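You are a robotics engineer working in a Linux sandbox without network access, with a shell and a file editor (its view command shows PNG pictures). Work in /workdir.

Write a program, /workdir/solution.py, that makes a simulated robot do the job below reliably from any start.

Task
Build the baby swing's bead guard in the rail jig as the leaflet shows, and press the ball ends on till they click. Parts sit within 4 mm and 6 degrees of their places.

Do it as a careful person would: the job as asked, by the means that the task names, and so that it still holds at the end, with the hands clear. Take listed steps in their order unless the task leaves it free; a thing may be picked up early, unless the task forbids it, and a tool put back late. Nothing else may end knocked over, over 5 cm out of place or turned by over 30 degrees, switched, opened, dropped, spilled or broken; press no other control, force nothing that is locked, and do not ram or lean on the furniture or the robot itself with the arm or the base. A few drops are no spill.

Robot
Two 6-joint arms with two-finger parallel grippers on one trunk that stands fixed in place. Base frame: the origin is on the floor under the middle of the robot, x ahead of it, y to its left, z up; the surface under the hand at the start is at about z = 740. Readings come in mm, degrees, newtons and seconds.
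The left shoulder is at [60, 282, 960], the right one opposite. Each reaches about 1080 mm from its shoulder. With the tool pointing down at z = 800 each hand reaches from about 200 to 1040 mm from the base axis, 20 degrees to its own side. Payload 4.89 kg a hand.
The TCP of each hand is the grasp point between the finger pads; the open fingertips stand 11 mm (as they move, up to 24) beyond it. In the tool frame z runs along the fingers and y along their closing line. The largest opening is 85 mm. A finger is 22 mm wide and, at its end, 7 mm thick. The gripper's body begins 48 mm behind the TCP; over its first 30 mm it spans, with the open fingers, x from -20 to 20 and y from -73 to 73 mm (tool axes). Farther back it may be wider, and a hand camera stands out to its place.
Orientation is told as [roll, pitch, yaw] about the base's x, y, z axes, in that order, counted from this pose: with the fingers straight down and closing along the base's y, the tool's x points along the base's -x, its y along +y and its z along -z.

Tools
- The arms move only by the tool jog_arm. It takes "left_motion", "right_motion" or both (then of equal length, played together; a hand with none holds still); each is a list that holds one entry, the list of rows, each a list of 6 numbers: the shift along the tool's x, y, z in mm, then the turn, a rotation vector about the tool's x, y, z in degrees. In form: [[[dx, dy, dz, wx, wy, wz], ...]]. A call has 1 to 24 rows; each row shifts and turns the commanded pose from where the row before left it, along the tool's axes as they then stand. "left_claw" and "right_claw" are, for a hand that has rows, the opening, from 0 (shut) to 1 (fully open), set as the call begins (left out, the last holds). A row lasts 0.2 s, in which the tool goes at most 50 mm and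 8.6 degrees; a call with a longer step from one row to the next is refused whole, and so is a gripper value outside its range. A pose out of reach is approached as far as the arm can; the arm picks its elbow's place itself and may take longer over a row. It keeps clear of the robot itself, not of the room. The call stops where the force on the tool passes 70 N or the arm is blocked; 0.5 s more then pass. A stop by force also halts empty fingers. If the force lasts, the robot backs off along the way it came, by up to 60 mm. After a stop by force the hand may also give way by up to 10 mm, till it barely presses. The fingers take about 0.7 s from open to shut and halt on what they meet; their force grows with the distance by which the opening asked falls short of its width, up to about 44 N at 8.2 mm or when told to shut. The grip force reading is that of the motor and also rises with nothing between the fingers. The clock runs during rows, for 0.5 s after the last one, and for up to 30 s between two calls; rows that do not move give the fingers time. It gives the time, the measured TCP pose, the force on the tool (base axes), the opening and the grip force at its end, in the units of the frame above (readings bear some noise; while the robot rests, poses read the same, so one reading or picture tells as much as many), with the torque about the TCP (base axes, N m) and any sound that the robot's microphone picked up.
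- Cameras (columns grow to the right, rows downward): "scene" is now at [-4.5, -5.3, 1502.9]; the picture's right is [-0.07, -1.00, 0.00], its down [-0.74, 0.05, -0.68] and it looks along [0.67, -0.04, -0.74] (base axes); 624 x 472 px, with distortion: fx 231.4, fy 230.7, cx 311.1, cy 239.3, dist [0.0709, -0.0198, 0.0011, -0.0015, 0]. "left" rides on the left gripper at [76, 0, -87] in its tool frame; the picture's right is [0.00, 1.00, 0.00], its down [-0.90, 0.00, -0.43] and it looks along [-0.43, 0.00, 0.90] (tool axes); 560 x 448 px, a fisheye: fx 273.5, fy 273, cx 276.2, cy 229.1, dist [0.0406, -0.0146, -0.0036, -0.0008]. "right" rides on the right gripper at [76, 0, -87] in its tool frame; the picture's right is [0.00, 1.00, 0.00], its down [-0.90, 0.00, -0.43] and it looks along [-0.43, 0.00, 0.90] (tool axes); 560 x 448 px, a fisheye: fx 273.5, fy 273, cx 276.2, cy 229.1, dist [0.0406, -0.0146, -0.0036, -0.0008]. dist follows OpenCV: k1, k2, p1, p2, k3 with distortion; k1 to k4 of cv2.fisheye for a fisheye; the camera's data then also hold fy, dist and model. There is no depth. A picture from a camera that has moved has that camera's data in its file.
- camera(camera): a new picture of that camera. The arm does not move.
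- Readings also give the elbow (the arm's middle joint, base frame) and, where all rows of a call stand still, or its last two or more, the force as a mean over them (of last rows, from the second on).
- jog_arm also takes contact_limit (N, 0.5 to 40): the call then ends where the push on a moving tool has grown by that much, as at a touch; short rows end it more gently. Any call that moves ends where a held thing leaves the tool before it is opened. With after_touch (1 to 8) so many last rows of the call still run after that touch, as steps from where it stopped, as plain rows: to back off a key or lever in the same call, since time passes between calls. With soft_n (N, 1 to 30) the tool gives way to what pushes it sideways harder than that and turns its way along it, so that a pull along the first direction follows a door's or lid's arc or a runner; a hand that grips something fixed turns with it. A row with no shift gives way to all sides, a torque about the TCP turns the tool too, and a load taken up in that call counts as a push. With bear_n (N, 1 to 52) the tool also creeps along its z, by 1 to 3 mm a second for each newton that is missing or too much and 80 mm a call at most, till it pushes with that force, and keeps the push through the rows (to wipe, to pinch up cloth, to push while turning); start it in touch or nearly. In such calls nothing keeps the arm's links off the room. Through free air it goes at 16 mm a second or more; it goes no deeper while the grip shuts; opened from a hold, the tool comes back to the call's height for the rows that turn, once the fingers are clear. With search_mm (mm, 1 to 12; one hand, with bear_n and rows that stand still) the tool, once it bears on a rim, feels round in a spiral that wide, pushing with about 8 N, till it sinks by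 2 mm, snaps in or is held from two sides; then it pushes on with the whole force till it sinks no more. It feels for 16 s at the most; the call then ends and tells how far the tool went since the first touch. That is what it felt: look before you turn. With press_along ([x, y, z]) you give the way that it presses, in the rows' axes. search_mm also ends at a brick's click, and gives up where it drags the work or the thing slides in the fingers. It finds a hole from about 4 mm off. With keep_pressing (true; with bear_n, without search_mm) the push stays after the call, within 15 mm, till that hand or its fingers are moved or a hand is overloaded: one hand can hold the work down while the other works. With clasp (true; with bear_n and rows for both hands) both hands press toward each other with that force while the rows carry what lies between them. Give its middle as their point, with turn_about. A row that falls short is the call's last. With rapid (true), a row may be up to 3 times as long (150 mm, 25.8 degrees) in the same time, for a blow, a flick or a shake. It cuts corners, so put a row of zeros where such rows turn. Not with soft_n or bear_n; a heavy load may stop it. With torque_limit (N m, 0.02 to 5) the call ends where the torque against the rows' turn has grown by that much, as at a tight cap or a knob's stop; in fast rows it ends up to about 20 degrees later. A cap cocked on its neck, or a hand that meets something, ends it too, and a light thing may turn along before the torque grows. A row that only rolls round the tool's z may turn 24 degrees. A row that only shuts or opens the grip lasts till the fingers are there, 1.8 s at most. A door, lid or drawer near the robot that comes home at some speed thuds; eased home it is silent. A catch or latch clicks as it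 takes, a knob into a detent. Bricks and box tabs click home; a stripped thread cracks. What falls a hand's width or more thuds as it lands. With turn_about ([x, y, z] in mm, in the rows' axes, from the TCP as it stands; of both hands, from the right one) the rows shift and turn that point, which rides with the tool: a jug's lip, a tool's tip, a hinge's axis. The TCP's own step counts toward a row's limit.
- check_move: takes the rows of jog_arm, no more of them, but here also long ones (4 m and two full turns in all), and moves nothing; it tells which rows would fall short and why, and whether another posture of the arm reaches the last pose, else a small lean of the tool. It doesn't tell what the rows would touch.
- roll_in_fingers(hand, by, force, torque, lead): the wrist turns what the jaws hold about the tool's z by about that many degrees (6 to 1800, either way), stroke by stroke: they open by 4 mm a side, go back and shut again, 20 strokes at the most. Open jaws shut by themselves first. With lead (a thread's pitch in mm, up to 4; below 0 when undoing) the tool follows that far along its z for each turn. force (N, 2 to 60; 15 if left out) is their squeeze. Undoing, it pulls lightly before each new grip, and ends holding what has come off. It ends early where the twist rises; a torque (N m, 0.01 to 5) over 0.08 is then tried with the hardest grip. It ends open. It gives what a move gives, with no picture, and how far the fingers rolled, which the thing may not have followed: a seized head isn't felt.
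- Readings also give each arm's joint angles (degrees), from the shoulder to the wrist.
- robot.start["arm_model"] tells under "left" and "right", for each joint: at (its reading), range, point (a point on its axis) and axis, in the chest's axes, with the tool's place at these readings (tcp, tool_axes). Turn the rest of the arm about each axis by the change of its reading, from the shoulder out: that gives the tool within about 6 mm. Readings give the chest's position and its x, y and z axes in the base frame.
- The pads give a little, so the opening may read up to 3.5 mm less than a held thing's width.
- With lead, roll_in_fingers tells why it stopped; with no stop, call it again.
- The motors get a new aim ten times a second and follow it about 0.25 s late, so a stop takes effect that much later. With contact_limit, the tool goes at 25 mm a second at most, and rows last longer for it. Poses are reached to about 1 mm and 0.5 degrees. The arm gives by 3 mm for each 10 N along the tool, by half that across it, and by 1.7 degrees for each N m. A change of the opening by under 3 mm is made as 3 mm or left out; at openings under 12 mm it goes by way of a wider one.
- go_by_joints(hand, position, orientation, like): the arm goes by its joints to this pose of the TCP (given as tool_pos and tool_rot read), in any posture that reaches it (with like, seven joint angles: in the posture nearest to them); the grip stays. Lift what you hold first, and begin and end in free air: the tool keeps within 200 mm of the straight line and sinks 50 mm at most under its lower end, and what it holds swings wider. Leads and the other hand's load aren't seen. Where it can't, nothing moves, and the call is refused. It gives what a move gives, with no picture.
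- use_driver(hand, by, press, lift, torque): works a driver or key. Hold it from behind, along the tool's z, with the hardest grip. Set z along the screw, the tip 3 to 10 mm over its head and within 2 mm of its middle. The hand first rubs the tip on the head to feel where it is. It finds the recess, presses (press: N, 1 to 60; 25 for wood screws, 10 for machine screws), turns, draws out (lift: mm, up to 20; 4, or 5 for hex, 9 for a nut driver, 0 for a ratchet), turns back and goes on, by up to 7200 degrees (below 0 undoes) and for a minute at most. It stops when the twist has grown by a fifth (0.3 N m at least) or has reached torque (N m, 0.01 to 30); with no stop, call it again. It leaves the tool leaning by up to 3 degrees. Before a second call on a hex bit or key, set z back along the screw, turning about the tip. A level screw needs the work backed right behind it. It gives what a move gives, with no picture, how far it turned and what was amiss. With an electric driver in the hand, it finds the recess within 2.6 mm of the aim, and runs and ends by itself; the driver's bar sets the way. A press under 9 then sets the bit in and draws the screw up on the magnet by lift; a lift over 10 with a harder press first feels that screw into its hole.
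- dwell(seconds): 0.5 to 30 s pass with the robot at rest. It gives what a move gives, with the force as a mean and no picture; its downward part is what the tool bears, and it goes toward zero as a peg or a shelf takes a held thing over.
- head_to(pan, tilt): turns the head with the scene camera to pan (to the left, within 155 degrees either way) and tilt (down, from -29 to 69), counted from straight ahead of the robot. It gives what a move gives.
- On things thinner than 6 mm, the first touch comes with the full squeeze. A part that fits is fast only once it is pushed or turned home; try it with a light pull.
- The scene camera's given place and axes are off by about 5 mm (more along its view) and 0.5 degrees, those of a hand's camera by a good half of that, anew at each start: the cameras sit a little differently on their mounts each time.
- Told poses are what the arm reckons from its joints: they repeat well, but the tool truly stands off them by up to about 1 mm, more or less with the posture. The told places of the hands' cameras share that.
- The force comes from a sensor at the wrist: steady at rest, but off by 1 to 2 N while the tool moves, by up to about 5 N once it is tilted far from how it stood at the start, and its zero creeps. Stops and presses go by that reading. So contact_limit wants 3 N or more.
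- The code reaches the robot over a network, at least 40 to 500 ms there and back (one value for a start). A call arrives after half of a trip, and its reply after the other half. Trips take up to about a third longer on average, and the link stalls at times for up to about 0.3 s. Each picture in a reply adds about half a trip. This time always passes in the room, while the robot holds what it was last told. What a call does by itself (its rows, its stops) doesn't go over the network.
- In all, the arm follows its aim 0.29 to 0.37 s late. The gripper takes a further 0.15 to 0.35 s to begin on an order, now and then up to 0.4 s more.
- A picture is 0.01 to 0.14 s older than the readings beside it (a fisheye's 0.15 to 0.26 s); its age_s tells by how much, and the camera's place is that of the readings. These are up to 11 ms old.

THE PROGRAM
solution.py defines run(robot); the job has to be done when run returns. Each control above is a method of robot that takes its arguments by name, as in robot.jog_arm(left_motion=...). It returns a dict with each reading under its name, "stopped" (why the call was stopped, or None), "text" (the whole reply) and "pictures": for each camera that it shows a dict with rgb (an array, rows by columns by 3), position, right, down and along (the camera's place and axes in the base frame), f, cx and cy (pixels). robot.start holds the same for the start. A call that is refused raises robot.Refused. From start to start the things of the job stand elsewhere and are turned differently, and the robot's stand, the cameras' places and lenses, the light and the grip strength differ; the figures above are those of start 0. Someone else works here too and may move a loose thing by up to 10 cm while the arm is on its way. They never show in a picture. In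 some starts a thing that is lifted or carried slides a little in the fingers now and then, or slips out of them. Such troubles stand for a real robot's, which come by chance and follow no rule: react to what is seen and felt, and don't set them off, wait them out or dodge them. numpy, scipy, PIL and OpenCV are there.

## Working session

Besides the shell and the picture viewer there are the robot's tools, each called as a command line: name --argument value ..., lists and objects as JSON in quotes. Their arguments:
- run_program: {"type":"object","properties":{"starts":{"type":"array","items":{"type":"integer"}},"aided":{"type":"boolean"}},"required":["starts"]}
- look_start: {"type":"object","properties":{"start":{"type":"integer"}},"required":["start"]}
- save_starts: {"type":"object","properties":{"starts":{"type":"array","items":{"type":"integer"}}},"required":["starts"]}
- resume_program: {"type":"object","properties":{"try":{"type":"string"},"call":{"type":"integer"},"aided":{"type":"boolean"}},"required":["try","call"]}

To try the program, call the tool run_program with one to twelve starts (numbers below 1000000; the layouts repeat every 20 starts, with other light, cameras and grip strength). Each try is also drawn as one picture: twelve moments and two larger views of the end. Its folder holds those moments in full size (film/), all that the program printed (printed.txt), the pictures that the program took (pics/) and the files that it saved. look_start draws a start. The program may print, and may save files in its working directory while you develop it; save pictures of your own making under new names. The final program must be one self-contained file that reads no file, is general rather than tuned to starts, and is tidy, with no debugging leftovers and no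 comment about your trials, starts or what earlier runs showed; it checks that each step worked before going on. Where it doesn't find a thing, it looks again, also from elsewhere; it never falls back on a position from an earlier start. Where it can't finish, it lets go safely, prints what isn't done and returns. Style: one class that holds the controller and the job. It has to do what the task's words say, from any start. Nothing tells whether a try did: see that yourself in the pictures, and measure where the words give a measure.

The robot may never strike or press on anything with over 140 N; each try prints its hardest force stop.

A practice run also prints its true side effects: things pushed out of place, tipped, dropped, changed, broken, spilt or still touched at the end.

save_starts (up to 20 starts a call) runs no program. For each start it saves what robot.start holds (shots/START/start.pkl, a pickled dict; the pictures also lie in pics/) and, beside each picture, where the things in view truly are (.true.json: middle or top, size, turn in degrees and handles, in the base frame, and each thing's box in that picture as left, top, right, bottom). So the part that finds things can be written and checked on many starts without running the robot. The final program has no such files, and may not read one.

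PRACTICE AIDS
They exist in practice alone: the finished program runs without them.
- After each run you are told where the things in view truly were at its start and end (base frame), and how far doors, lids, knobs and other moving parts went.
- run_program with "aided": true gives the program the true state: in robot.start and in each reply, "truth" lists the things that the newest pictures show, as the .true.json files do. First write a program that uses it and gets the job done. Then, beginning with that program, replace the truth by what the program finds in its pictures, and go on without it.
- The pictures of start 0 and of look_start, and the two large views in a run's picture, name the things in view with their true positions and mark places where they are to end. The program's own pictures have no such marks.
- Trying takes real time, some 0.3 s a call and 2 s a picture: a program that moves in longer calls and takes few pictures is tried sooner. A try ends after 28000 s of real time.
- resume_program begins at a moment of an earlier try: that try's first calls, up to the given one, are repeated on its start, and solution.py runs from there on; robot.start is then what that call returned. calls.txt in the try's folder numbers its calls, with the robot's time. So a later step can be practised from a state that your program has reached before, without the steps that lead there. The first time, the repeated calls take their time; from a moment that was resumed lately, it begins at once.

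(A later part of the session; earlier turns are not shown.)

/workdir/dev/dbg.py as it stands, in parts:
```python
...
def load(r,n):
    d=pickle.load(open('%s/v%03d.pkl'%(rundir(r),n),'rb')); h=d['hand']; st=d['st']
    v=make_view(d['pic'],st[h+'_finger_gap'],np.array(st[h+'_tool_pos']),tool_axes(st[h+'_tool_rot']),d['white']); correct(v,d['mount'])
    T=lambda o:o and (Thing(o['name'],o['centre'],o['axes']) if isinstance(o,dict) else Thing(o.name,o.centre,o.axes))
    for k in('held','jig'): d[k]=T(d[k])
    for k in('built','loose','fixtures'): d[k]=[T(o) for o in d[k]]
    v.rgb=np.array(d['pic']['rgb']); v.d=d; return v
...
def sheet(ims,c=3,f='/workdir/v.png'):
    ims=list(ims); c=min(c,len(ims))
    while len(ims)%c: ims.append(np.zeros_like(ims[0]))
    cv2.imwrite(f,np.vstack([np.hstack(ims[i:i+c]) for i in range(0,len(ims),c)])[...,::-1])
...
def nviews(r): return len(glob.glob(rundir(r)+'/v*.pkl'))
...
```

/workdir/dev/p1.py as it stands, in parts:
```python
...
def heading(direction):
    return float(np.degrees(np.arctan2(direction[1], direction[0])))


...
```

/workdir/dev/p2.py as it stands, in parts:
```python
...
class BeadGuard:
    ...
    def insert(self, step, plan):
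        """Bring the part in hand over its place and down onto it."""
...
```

View /workdir/runs/020_start222/film.png

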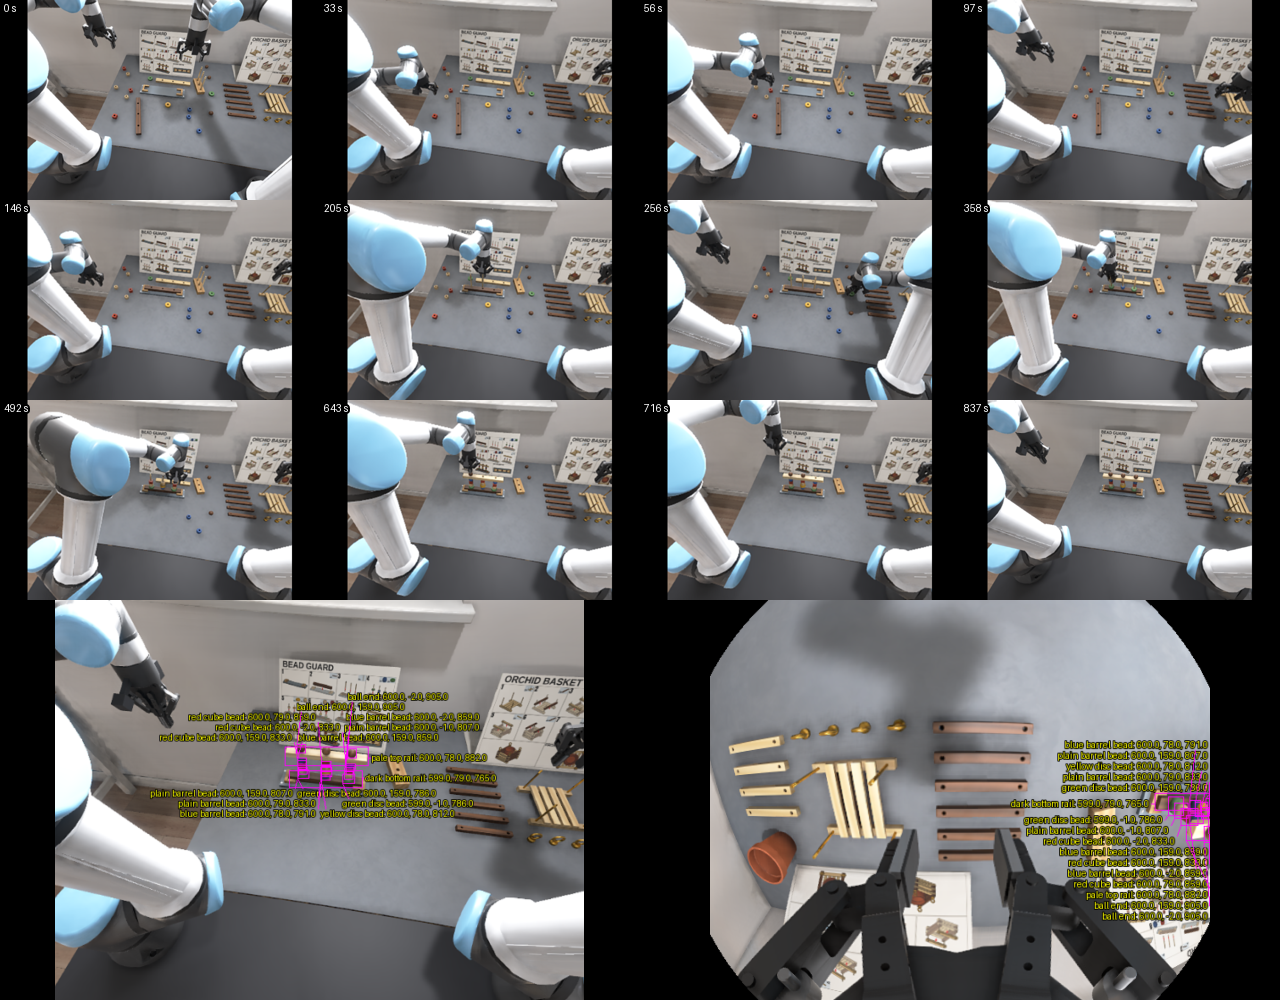

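```bash
cd /workdir; grep "STEP ('ball\|MOVE" runs/017_start2/log.txt; cp solution.py dev/sol_020.py; cat > solution.py <<'E'
import numpy as np, cv2
def run(robot):
    print(robot.start['right_tool_pos'], robot.start['right_tool_rot'])
    def snap(n):
        for c in ('scene','left'):
            p=robot.camera(camera=c)['pictures'][c]; cv2.imwrite('%s_%s.png'%(n,c),np.array(p['rgb'])[...,::-1])
    robot.head_to(pan=-15,tilt=25)
    # left hand looks across from the front left
    r=robot.jog_arm(left_motion=[[[0,-20,0,0,7,0]]*9])
    print(r['left_tool_pos'],r['left_tool_rot'])
    snap('a')
    r=robot.jog_arm(right_motion=[[[0,0,5,0,0,0]]*24],contact_limit=5)
    print(r['text'][:900])
    snap('b')
E
```

```text
(no output)
```

resume_program --try "020_start222" --call 426

```text
start 222: the program ran to its end; ended at 700 s after 7 calls; force stops 0; side effects: none; picture: runs/021_start222/film.png
truly, at the start (base frame, mm): dark bottom rail middle [382.0, 204.0, 753.0], turned 15.0 degrees; green disc bead middle [625.0, -265.0, 748.0], turned 82.0 degrees; blue barrel bead middle [412.0, -111.0, 753.0], turned -166.0 degrees; green disc bead middle [711.0, 190.0, 748.0], turned -21.0 degrees; plain barrel bead middle [725.0, 370.0, 753.0], turned 104.0 degrees; yellow disc bead middle [486.0, 28.0, 748.0], turned -27.0 degrees; plain barrel bead middle [505.0, 317.0, 753.0], turned 136.0 degrees; red cube bead middle [350.0, 345.0, 753.0], turned -99.0 degrees; plain barrel bead middle [580.0, 416.0, 753.0], turned 43.0 degrees; red cube bead middle [568.0, 305.0, 753.0], turned 117.0 degrees; blue barrel bead middle [328.0, -171.0, 753.0], turned 115.0 degrees; red cube bead middle [784.0, 418.0, 753.0], turned 29.0 degrees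; blue barrel bead middle [468.0, -115.0, 753.0], turned 118.0 degrees; pale top rail middle [696.0, 14.0, 750.0], turned -92.0 degrees; guard spindle middle [637.0, -186.0, 821.0], turned -77.0 degrees; guard spindle middle [681.0, -176.0, 821.0], turned -77.0 degrees
truly, at the end (base frame, mm): dark bottom rail middle [599.0, 79.0, 765.0], turned 90.0 degrees; green disc bead middle [600.0, 159.0, 786.0], turned 35.0 degrees; blue barrel bead middle [600.0, 159.0, 859.0], turned -167.0 degrees; green disc bead middle [599.0, -1.0, 786.0], turned -94.0 degrees; plain barrel bead middle [600.0, 79.0, 833.0], turned 69.0 degrees; yellow disc bead middle [600.0, 78.0, 812.0], turned -62.0 degrees; plain barrel bead middle [600.0, 159.0, 807.0], turned 108.0 degrees; red cube bead middle [600.0, 159.0, 833.0], turned -89.0 degrees; plain barrel bead middle [600.0, -1.0, 807.0], turned 41.0 degrees; red cube bead middle [600.0, -1.0, 833.0], turned 90.0 degrees; blue barrel bead middle [600.0, -2.0, 859.0], turned 115.0 degrees; red cube bead middle [600.0, 79.0, 859.0], turned 1.0 degrees; blue barrel bead middle [600.0, 78.0, 791.0], turned 97.0 degrees; pale top rail middle [600.0, 79.0, 882.0], turned 90.0 degrees; guard spindle middle [600.0, -1.0, 830.0], turned -79.0 degrees; ball end middle [600.0, 159.0, 905.0], turned -34.0 degrees
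[907.1, -244.0, 960.8] [-1.6, -3.5, 0.5]
[499.9, 299.5, 1048.8] [1.4, 63.0, 1.5]
t: 699.6
left_tool_pos: [500.5, 299.4, 1048.3]
left_tool_rot: [1.3, 63.1, 1.5]
left_ft_force: [1.4, -1.1, 0.2]
left_moment: [0.02, 0.06, -0.15]
left_finger_gap: 0.0
left_finger_force: 22.0
left_joint angles: [-1.2, 31.7, 0.0, 69.3, 37.9, 91.0, 0.1]
left_elbow: [283.0, 418.1, 1322.0]
right_tool_pos: [909.6, -244.6, 958.0]
right_tool_rot: [-1.4, -4.4, 0.4]
right_ft_force: [-0.5, 0.4, -0.5]
right_moment: [-0.05, -0.04, 0.0]
right_finger_gap: 42.0
right_finger_force: 0.2
right_joint angles: [3.3, 55.0, 0.0, 36.8, 96.1, 91.7, 2.9]
right_elbow: [407.0, -393.1, 1203.8]
right joints allow a turn about the tool's z of: [170.0, -170.0]
chest position: [0.4, 0.0, 959.9]
chest axes: [[1.0, 0.0, -0.0003], [0.0, 1.0, 0.0001], [0.0003, -0.0001, 1.0]]
head pan, tilt: [-14.9, 25.0]
stopped in row 3 (right hand): the force on the tool changed by as much as was asked; the commanded pose now lies on the row
```

```bash
cd /workdir; python -c "
import cv2
a=cv2.imread('runs/021_start222/b_scene.png'); cv2.imwrite('v.png',cv2.resize(a[100:420,150:520],None,fx=3.3,fy=3.3,interpolation=cv2.INTER_CUBIC))"; cat runs/021_start222/printed.txt | tail -5; ls runs/021_start222/pics; cat runs/021_start222/pics/*scene.json | tail -c 700
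```

```text
right joints allow a turn about the tool's z of: [170.0, -170.0]
chest position: [0.4, 0.0, 959.9]
chest axes: [[1.0, 0.0, -0.0003], [0.0, 1.0, 0.0001], [0.0003, -0.0001, 1.0]]
head pan, tilt: [-14.9, 25.0]
stopped in row 3 (right hand): the force on the tool changed by as much as was asked; the commanded pose now lies on the row
480_scene.json
480_scene.png
481_left.json
481_left.png
483_scene.json
483_scene.png
484_left.json
484_left.png
{"position": [5.7, -24.4, 1538.1], "right": [-0.2581, -0.9661, 0.0001], "down": [-0.4086, 0.1091, -0.9062], "along": [0.8755, -0.2339, -0.4229], "f": 314.8, "cx": 311.1, "cy": 239.3, "fy": 313.9, "dist": [0.0709, -0.0198, 0.0011, -0.0015, 0], "model": "radial", "age_s": 0.036}{"position": [5.9, -24.5, 1538.0], "right": [-0.258, -0.9662, 0.0], "down": [-0.4088, 0.1091, -0.9061], "along": [0.8754, -0.2338, -0.4231], "f": 314.8, "cx": 311.1, "cy": 239.3, "fy": 313.9, "dist": [0.0709, -0.0198, 0.0011, -0.0015, 0], "model": "radial", "age_s": 0.048}
```

View /workdir/v.png

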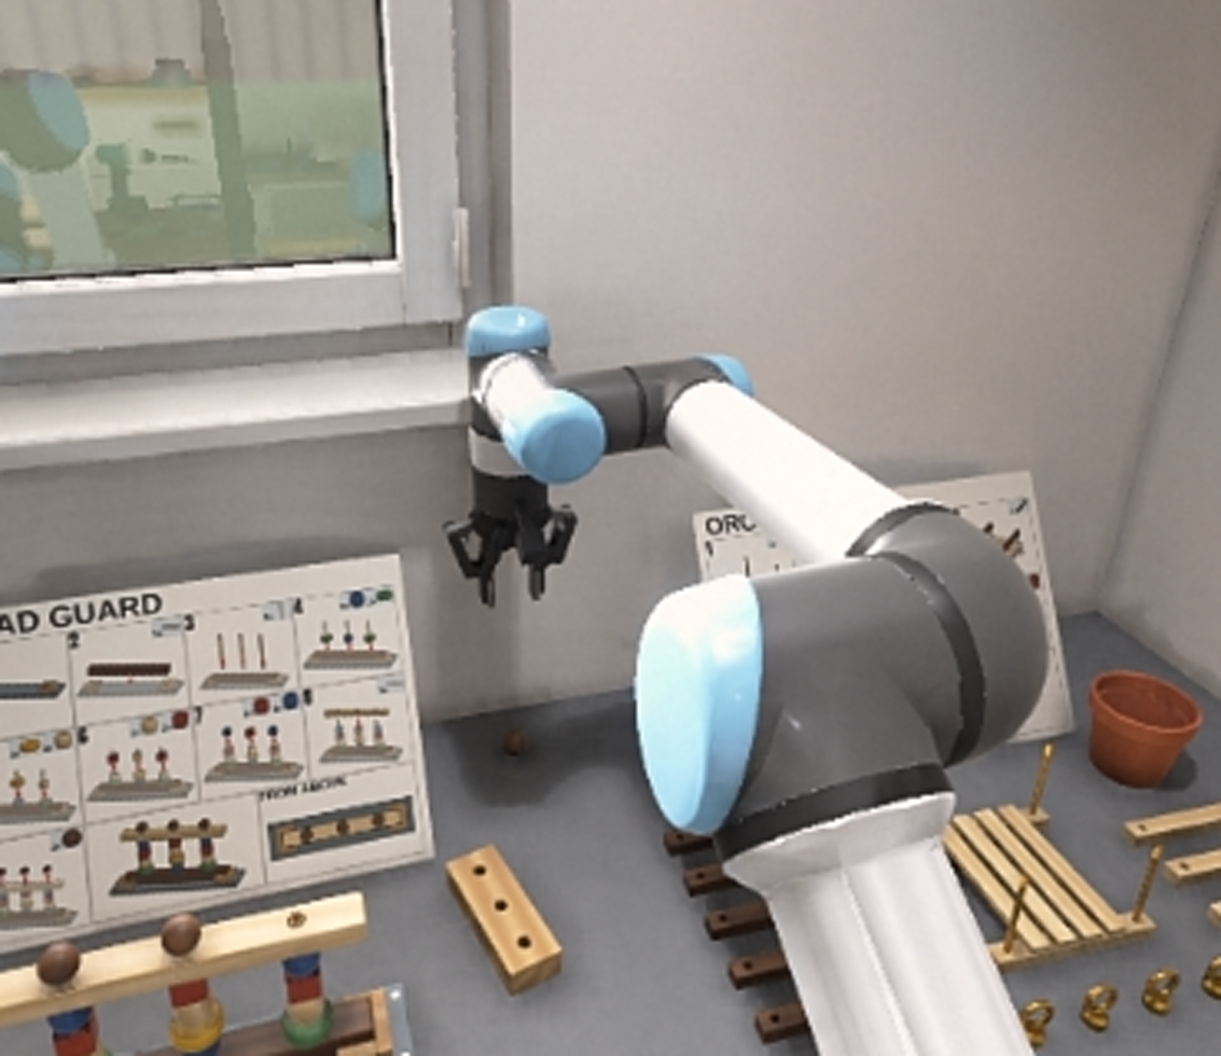

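```bash
cd /workdir; cp dev/sol_020.py solution.py; python - <<'E'
import cv2,numpy as np,json
ims=[]
for s in range(20):
    a=cv2.imread(f'shots/{s}/pics/000_scene.png')[0:290,70:560].copy()
    cv2.putText(a,str(s),(5,25),0,.9,(0,255,255),2); ims.append(a)
cv2.imwrite('v.png',np.vstack([np.hstack(ims[i:i+4]) for i in range(0,20,4)]))
E
```

```text
(no output)
```

View /workdir/v.png

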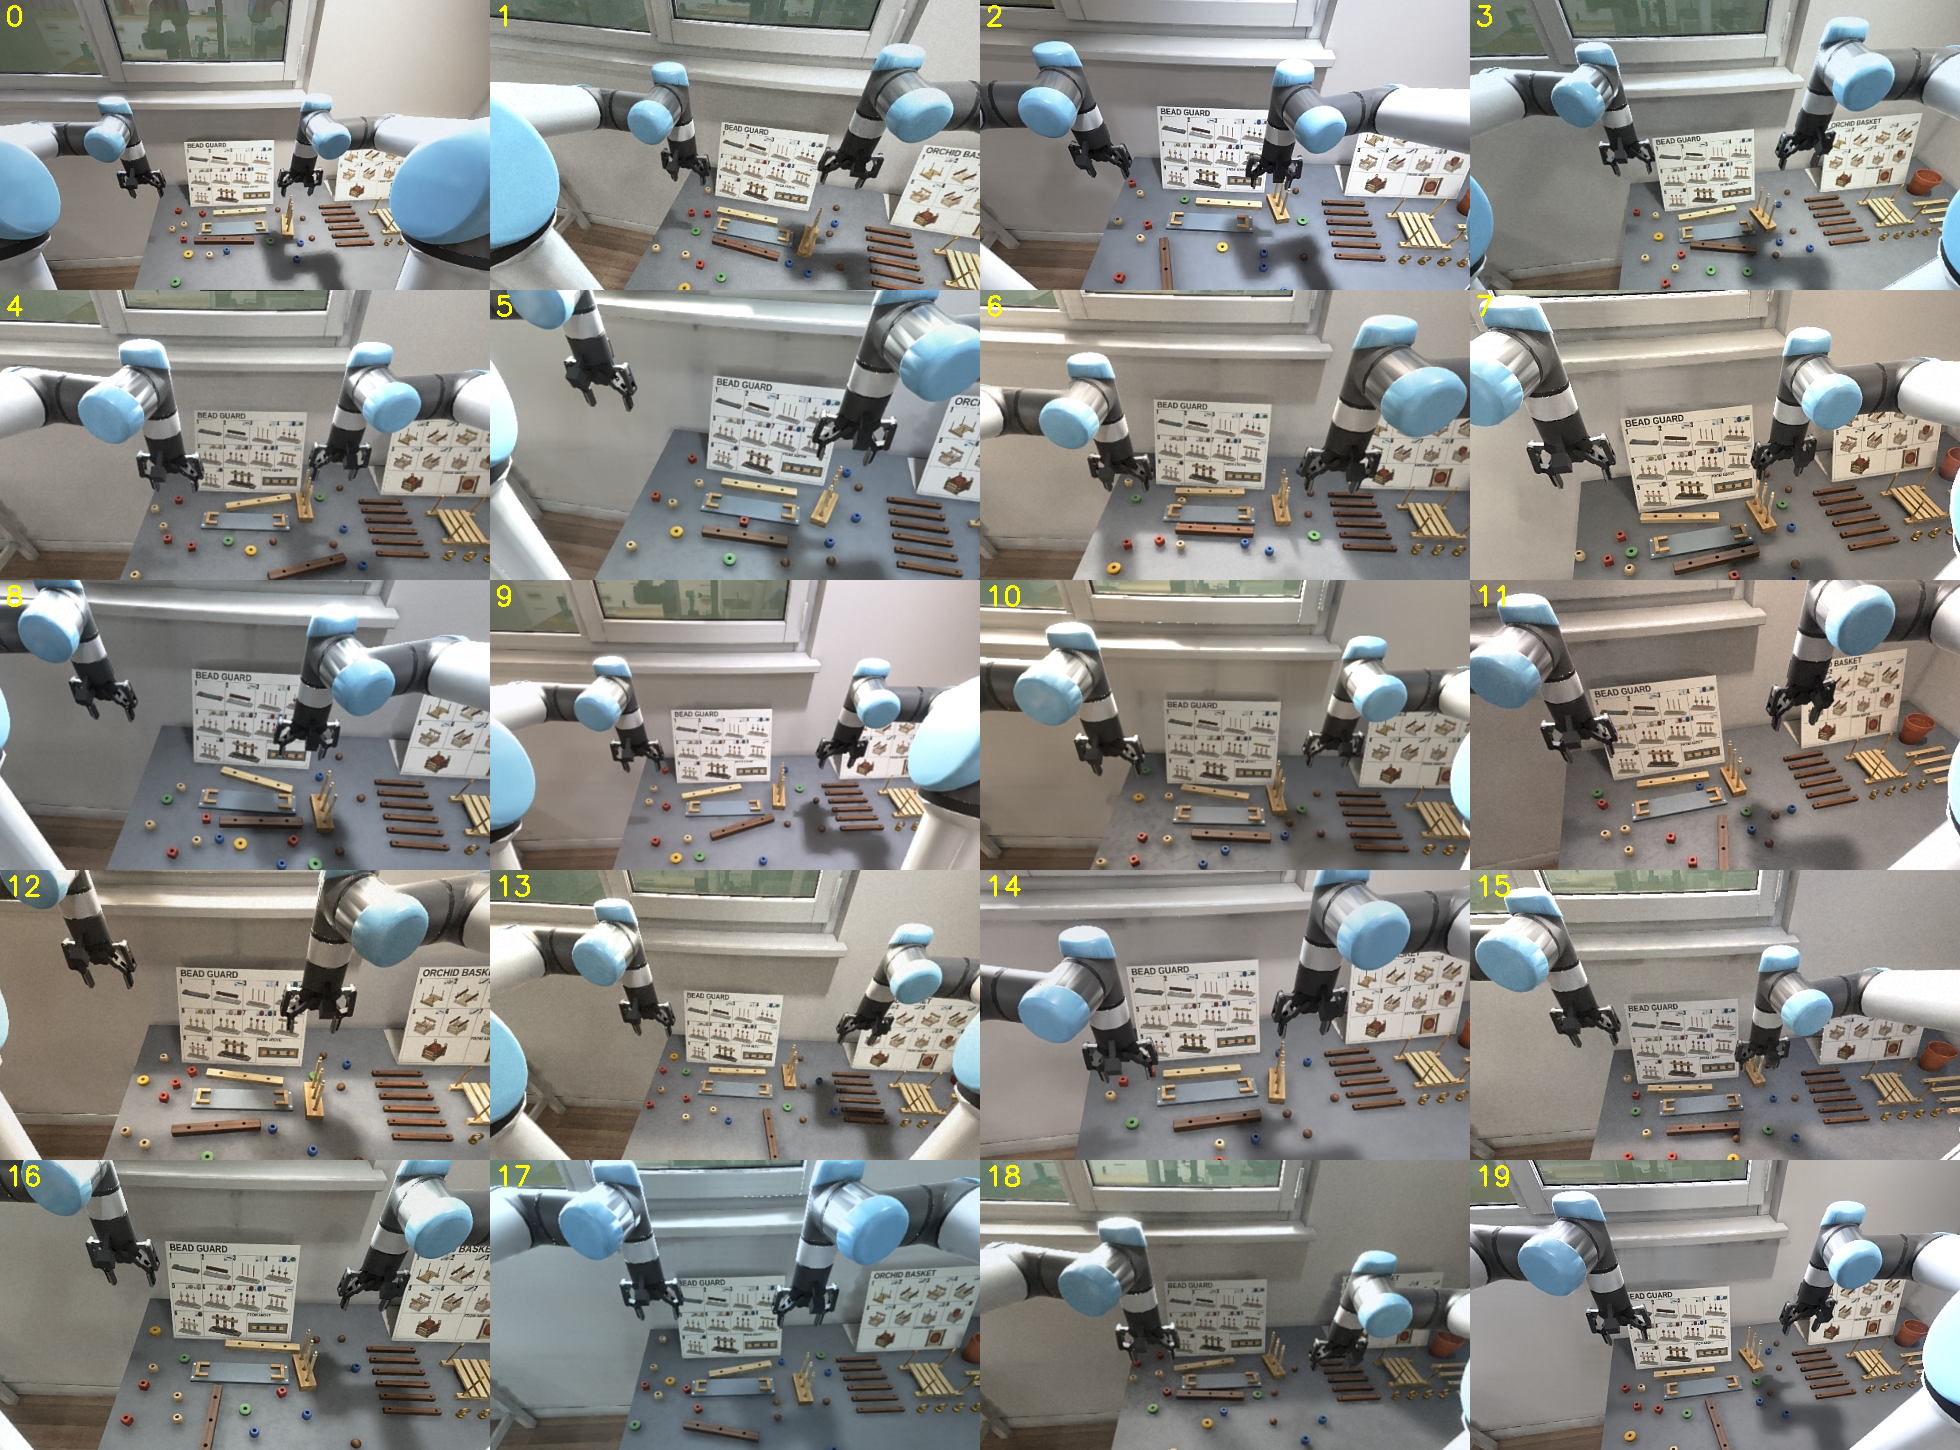

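```bash
cd /workdir/dev; cat > t10.py <<'E'
import sys; sys.path.insert(0,'/workdir/dev')
from dbg import *
import json,re
JIG={}
for r in sorted(glob.glob('/workdir/runs/01[789]*')):
    s=int(r.split('start')[-1])%20; d=pickle.load(open('%s/v%03d.pkl'%(r,min(nviews(r),60)),'rb'))
    g=lambda o,k: o[k] if isinstance(o,dict) else getattr(o,k)
    JIG[s]=(g(d['jig'],'centre'),g(d['fixtures'][2],'centre'),heading(g(d['fixtures'][2],'axes')[:,0]))
def proj(c,P):
    R=np.array([c['right'],c['down'],c['along']]); K=np.array([[c['f'],0,c['cx']],[0,c['fy'],c['cy']],[0,0,1]])
    Q=(np.array(P,float)-c['position'])@R.T
    if len(c['dist'])==4: return cv2.fisheye.projectPoints(Q[:,None],np.zeros(3),np.zeros(3),K,np.array(c['dist']))[0][:,0]
    return cv2.projectPoints(Q,np.zeros(3),np.zeros(3),K,np.array(c['dist']))[0][:,0]
if __name__=='__main__':
    for s in sorted(JIG): print(s,JIG[s][0][:2].round(),(JIG[s][1]-JIG[s][0])[:2].round(),round(JIG[s][2]),end=' | ')
    ims=[]
    for s in (3,6,9,11,14,19):
        c=json.load(open(f'/workdir/shots/{s}/pics/000_scene.json')); a=cv2.imread(f'/workdir/shots/{s}/pics/000_scene.png')[...,::-1]; k=2
        a=cv2.resize(a,None,fx=k,fy=k,interpolation=cv2.INTER_CUBIC); j=JIG[s][0]*[1,1,0]
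        for A,B,col in (((373,400,740),(373,-900,740),(255,0,255)),((335,400,1135),(335,-330,1135),(255,0,0)),((-300,-400,740),(373,-400,740),(0,255,0)),((170,-480,740),(320,-480,1000),(0,255,255)),((170,-480,740),(170,-900,740),(0,255,255))):
            for p in proj(c,np.linspace(j+A,j+B,60)): cv2.circle(a,tuple(map(int,(p+.5)*k)),1,col,-1)
        ims.append(a[40:620,480:1130])
    sheet(ims,3)
E
python t10.py
```

```text
0 [751. -20.] [170.   1.] 0 | 1 [600.  80.] [170.   0.] 0 | 2 [600.  80.] [170.   0.] 0 | 3 [ 601. -121.] [160.  -0.] 3 | 4 [700.  30.] [170.  -5.] 0 | 5 [650.  79.] [160. -25.] 0 | 6 [747.  79.] [160.   9.] 0 | 7 [ 600. -120.] [165. -25.] 0 | 8 [600.  30.] [170.   0.] 0 | 9 [751. -20.] [170.  -0.] 0 | 10 [701.  30.] [170.  -5.] 0 | 11 [650. -69.] [170.   0.] 0 | 12 [599.  24.] [165.  10.] 0 | 13 [650.  29.] [160.  35.] 0 | 14 [700. -70.] [170.   1.] 0 | 15 [600. -21.] [140.  40.] 0 | 16 [600.  29.] [155.  35.] 0 | 17 [600. -20.] [170.   0.] 0 | 18 [750. -71.] [170.   5.] 0 | 19 [600. -71.] [140.  65.] -3 | 
```

View /workdir/v.png

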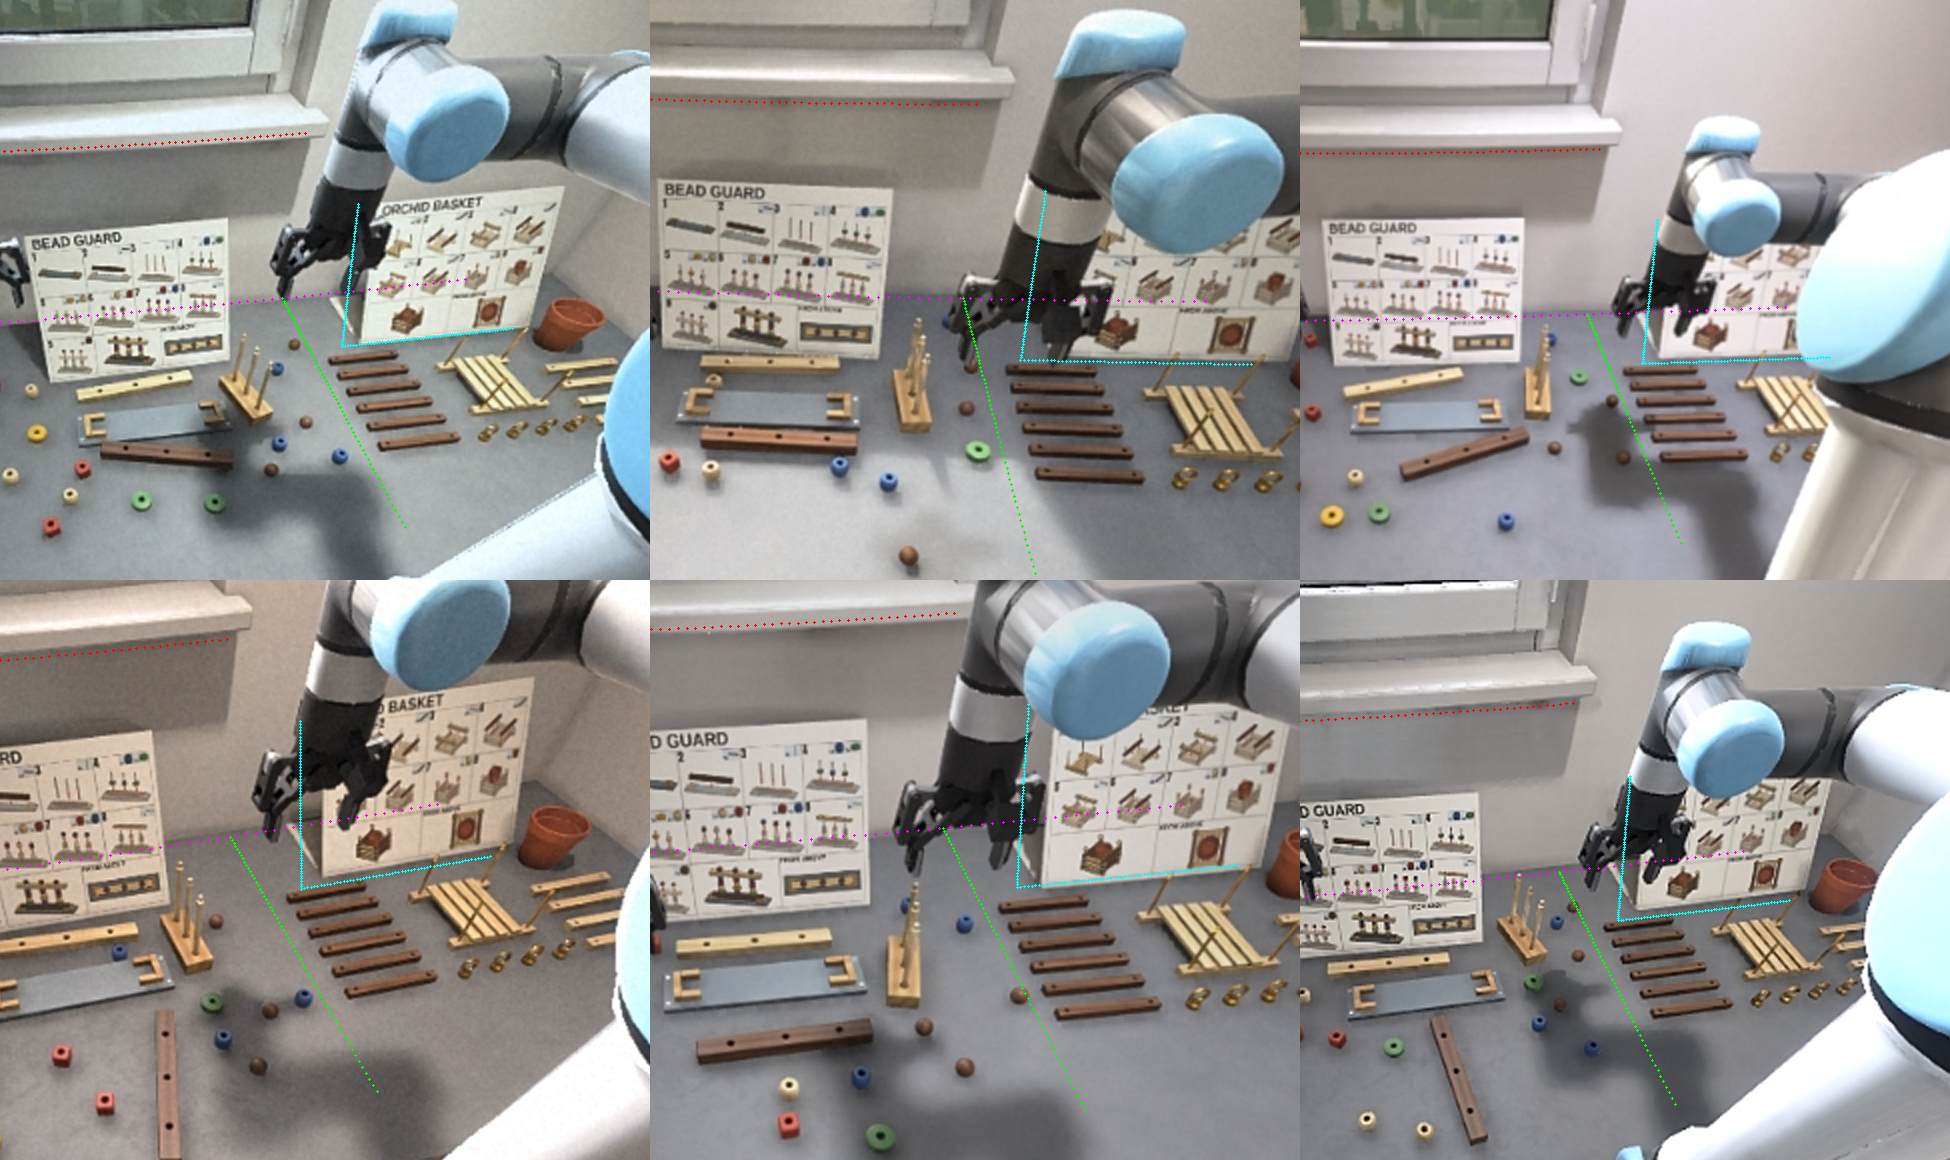

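```bash
cd /workdir/dev; cat > /tmp/x.py <<'E'
import sys; sys.path.insert(0,'/workdir/dev')
from t10 import *
ims=[]
for s in range(20):
    c=json.load(open(f'/workdir/shots/{s}/pics/000_scene.json')); a=cv2.imread(f'/workdir/shots/{s}/pics/000_scene.png')[...,::-1]; k=2
    a=cv2.resize(a,None,fx=k,fy=k,interpolation=cv2.INTER_CUBIC); j=JIG[s][0]*[1,1,0]
    C=[(170,210,740),(170,-210,740),(320,-210,1000),(320,210,1000)]
    for A,B in zip(C,C[1:]+C[:1]):
        for p in proj(c,np.linspace(j+A,j+B,25)): cv2.circle(a,tuple(map(int,(p+.5)*k)),1,(255,0,255),-1)
    m=(proj(c,[j+(240,0,850)])[0]*k).astype(int); a=a[m[1]-140:m[1]+140,m[0]-190:m[0]+190].copy(); cv2.putText(a,str(s),(5,20),0,.7,(255,255,0),2); ims.append(a)
sheet(ims,5)
E
python /tmp/x.py
```

```text
(no output)
```

View /workdir/v.png

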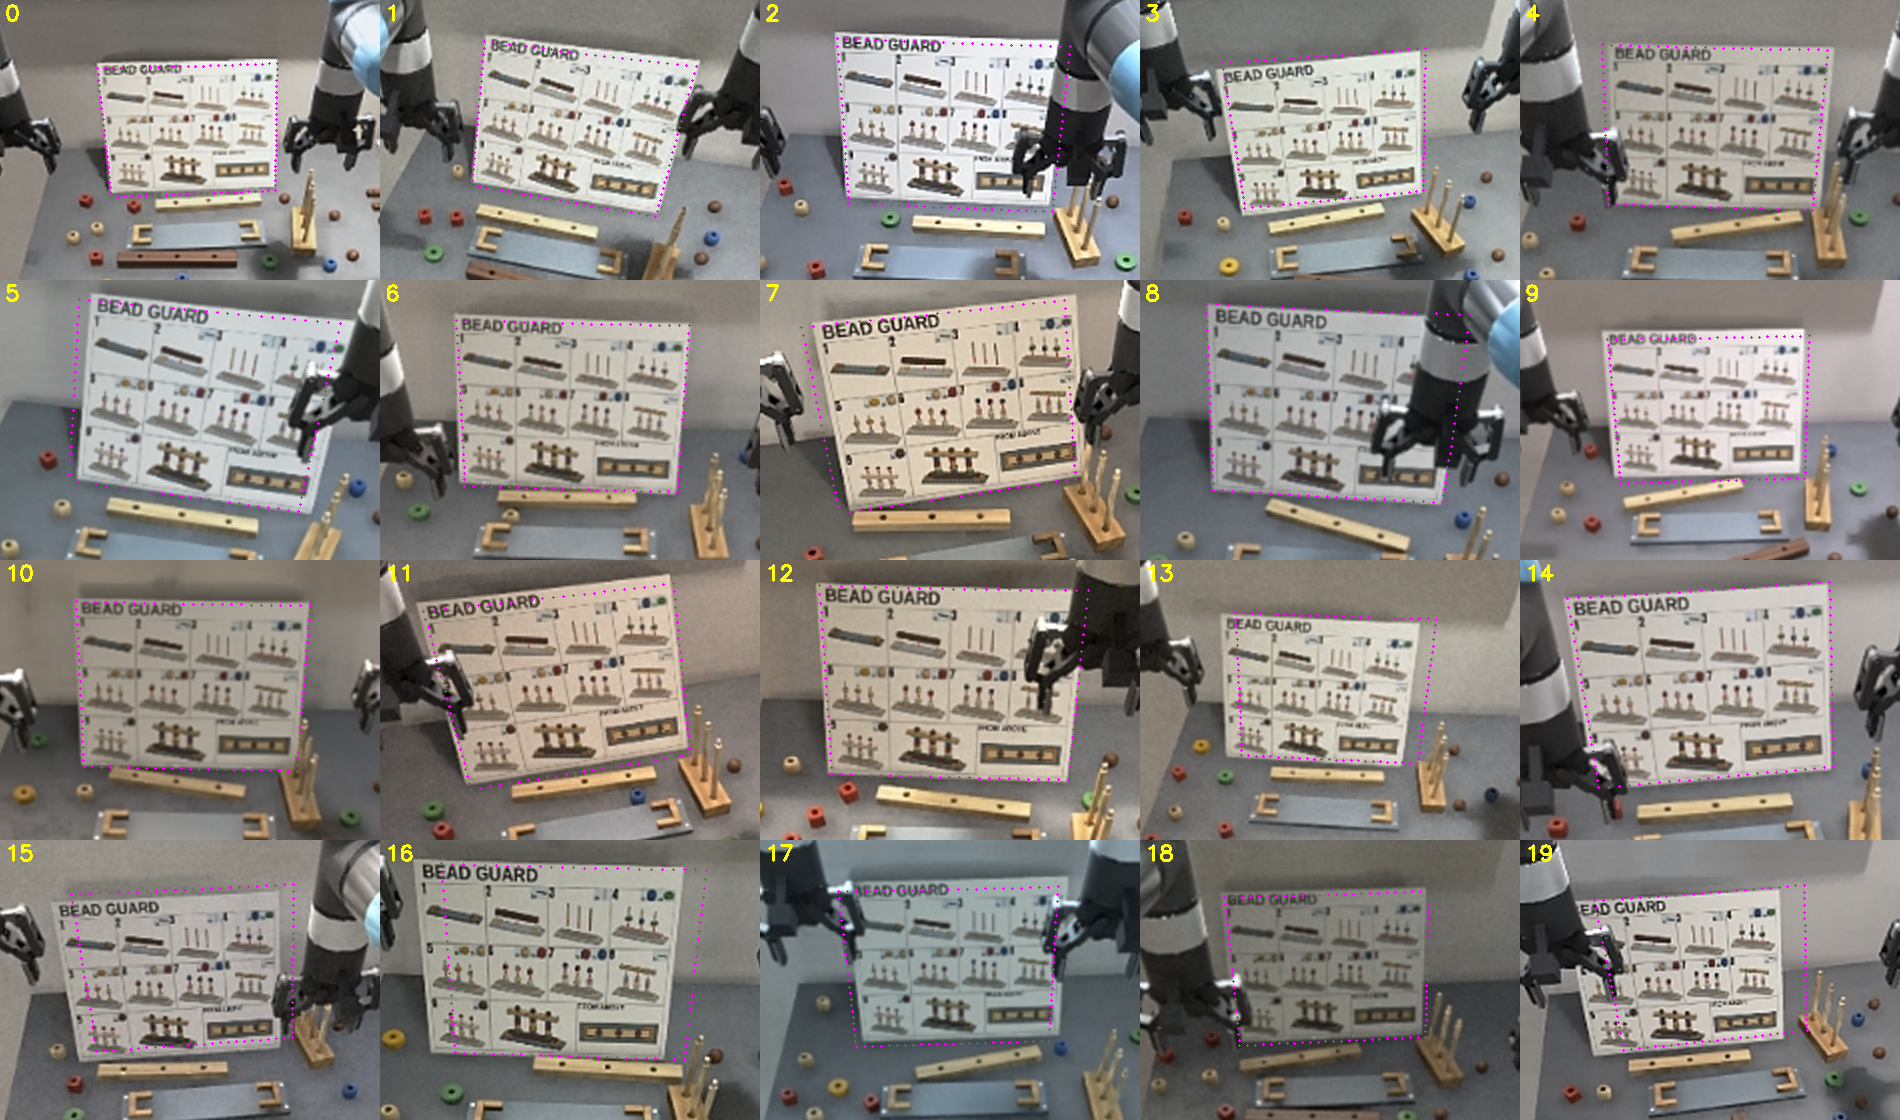

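```bash
cd /workdir; for s in 220 225 228; do grep -A60 SETBACK runs/020_start$s/log.txt | grep -E "found ball|STEP|measure|hold" | head -6 | cut -c1-150; echo; done;  grep -B4 -A60 SETBACK runs/020_start212/log.txt | grep -E "found dark|STEP|measure|hold" | head -7 | cut -c1-150; python - <<'E'
import pickle
d=pickle.load(open('/workdir/shots/0/start.pkl','rb')); import json; print(json.dumps(d['arm_model']['right'])[:1500])
E
```

```text
804   found ball [836.5,-239.1,750.5] 0.0 q 0.84
810   measure ball [749.0,-101.3,903.5] d [-0.3,-0.6] 90.1 sup 0.27 seen 1.00 match 0.18
812   measure ball [749.9,-100.6,903.5] d [0.6,0.1] 90.1 sup 0.29 seen 1.00 match 0.18
812 STEP ('ball', -80) right cost 0 yaw 15/0 lean 0 shift 0 gap 42 [836.5,-239.1,750.5]
824   measure ball [836.8,-238.6,750.5] d [0.3,0.5] 0.0 sup 0.74 seen 1.00 match 0.91
830   hold [0.5,0.3,17.3] d [0.5,0.3,0.0] [0.0,0.0,0.0] sup 0.74 seen 0.69 gap 27.7

773   found ball [794.0,-189.7,750.5] 0.0 q 0.87
780   measure ball [649.0,0.1,903.5] d [-0.2,1.0] 89.8 sup 0.43 seen 1.00 match 0.14
782   measure ball [649.3,-4.1,903.5] d [0.1,-3.2] 89.8 sup 0.42 seen 1.00 match 0.20
782 STEP ('ball', -80) right cost 6 yaw 30/0 lean 0 shift 0 gap 42 [794.0,-189.7,750.5]
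793   measure ball [794.0,-190.3,750.5] d [0.0,-0.6] 0.0 sup 1.00 seen 1.00 match 0.99
799   hold [0.9,0.3,17.2] d [0.5,0.3,0.0] [0.0,0.0,0.0] sup 0.72 seen 0.65 gap 27.8

652   found ball [752.7,-313.2,750.5] 0.0 q 0.90
652   found ball [644.6,-344.8,750.5] 0.0 q 0.70
656   measure ball [599.2,30.7,903.5] d [0.2,1.5] 90.5 sup 0.24 seen 1.00 match 0.23
658   measure ball [599.4,28.5,903.5] d [0.4,-0.7] 90.5 sup 0.25 seen 1.00 match 0.33
658 STEP ('ball', 0) right cost 0 yaw 0/0 lean 0 shift 0 gap 42 [752.7,-313.2,750.5]
668   measure ball [752.6,-313.2,750.5] d [-0.1,0.0] 0.0 sup 0.89 seen 1.00 match 0.96

117   measure dark rail [479.6,95.8,753.0] d [-6.0,-4.3] 97.4 sup 0.28 seen 1.00 match 0.00
149   found dark rail [442.1,138.1,753.0] 97.3 q 0.90
157   measure dark rail [598.7,27.7,765.0] d [-1.4,-1.8] 90.4 sup 0.36 seen 1.00 match 0.06
159   measure dark rail [598.9,32.6,765.0] d [-1.2,3.1] 89.8 sup 0.35 seen 1.00 match 0.05
159 STEP ('dark rail', 0) left cost 9 yaw -83/-90 lean 0 shift 20 gap 44 [442.1,138.1,753.0]
178   measure dark rail [442.0,137.7,753.0] d [-0.1,-0.4] 97.2 sup 0.92 seen 1.00 match 0.96
185   hold [-19.6,-0.3,17.9] d [-0.3,-0.3,0.0] [0.0,0.0,0.2] sup 0.82 seen 0.63 gap 30.0
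{"at": [3.75, 18.73, 0.0, 88.68, 107.38, 90.01, 3.73], "range": [[-170.0, 170.0], [-95.0, 112.0], [0.0, 0.0], [2.0, 164.0], [-66.0, 273.0], [-170.0, 170.0], [-175.0, 175.0]], "point": [[60.0, -420.0, 0.0], [51.0, -282.3, 0.0], [51.0, -282.3, 0.0], [195.7, -404.1, 402.5], [569.0, -379.6, 285.2], [560.6, -252.9, 285.2], [660.4, -246.4, 185.1]], "axis": [[0.0, 0.0, 1.0], [-0.0654, 0.9979, 0.0], [0.0, 0.0, 0.0], [-0.0654, 0.9979, 0.0], [0.0654, -0.9979, 0.0], [-0.9979, -0.0654, 0.0006], [-0.0006, -0.0002, -1.0]], "slides": [false, false, false, false, false, false, false], "tcp": [660.3, -246.4, 43.1], "tool_axes": [[-1.0, -0.0003, 0.0006], [-0.0003, 1.0, -0.0002], [-0.0006, -0.0002, -1.0]]}
```

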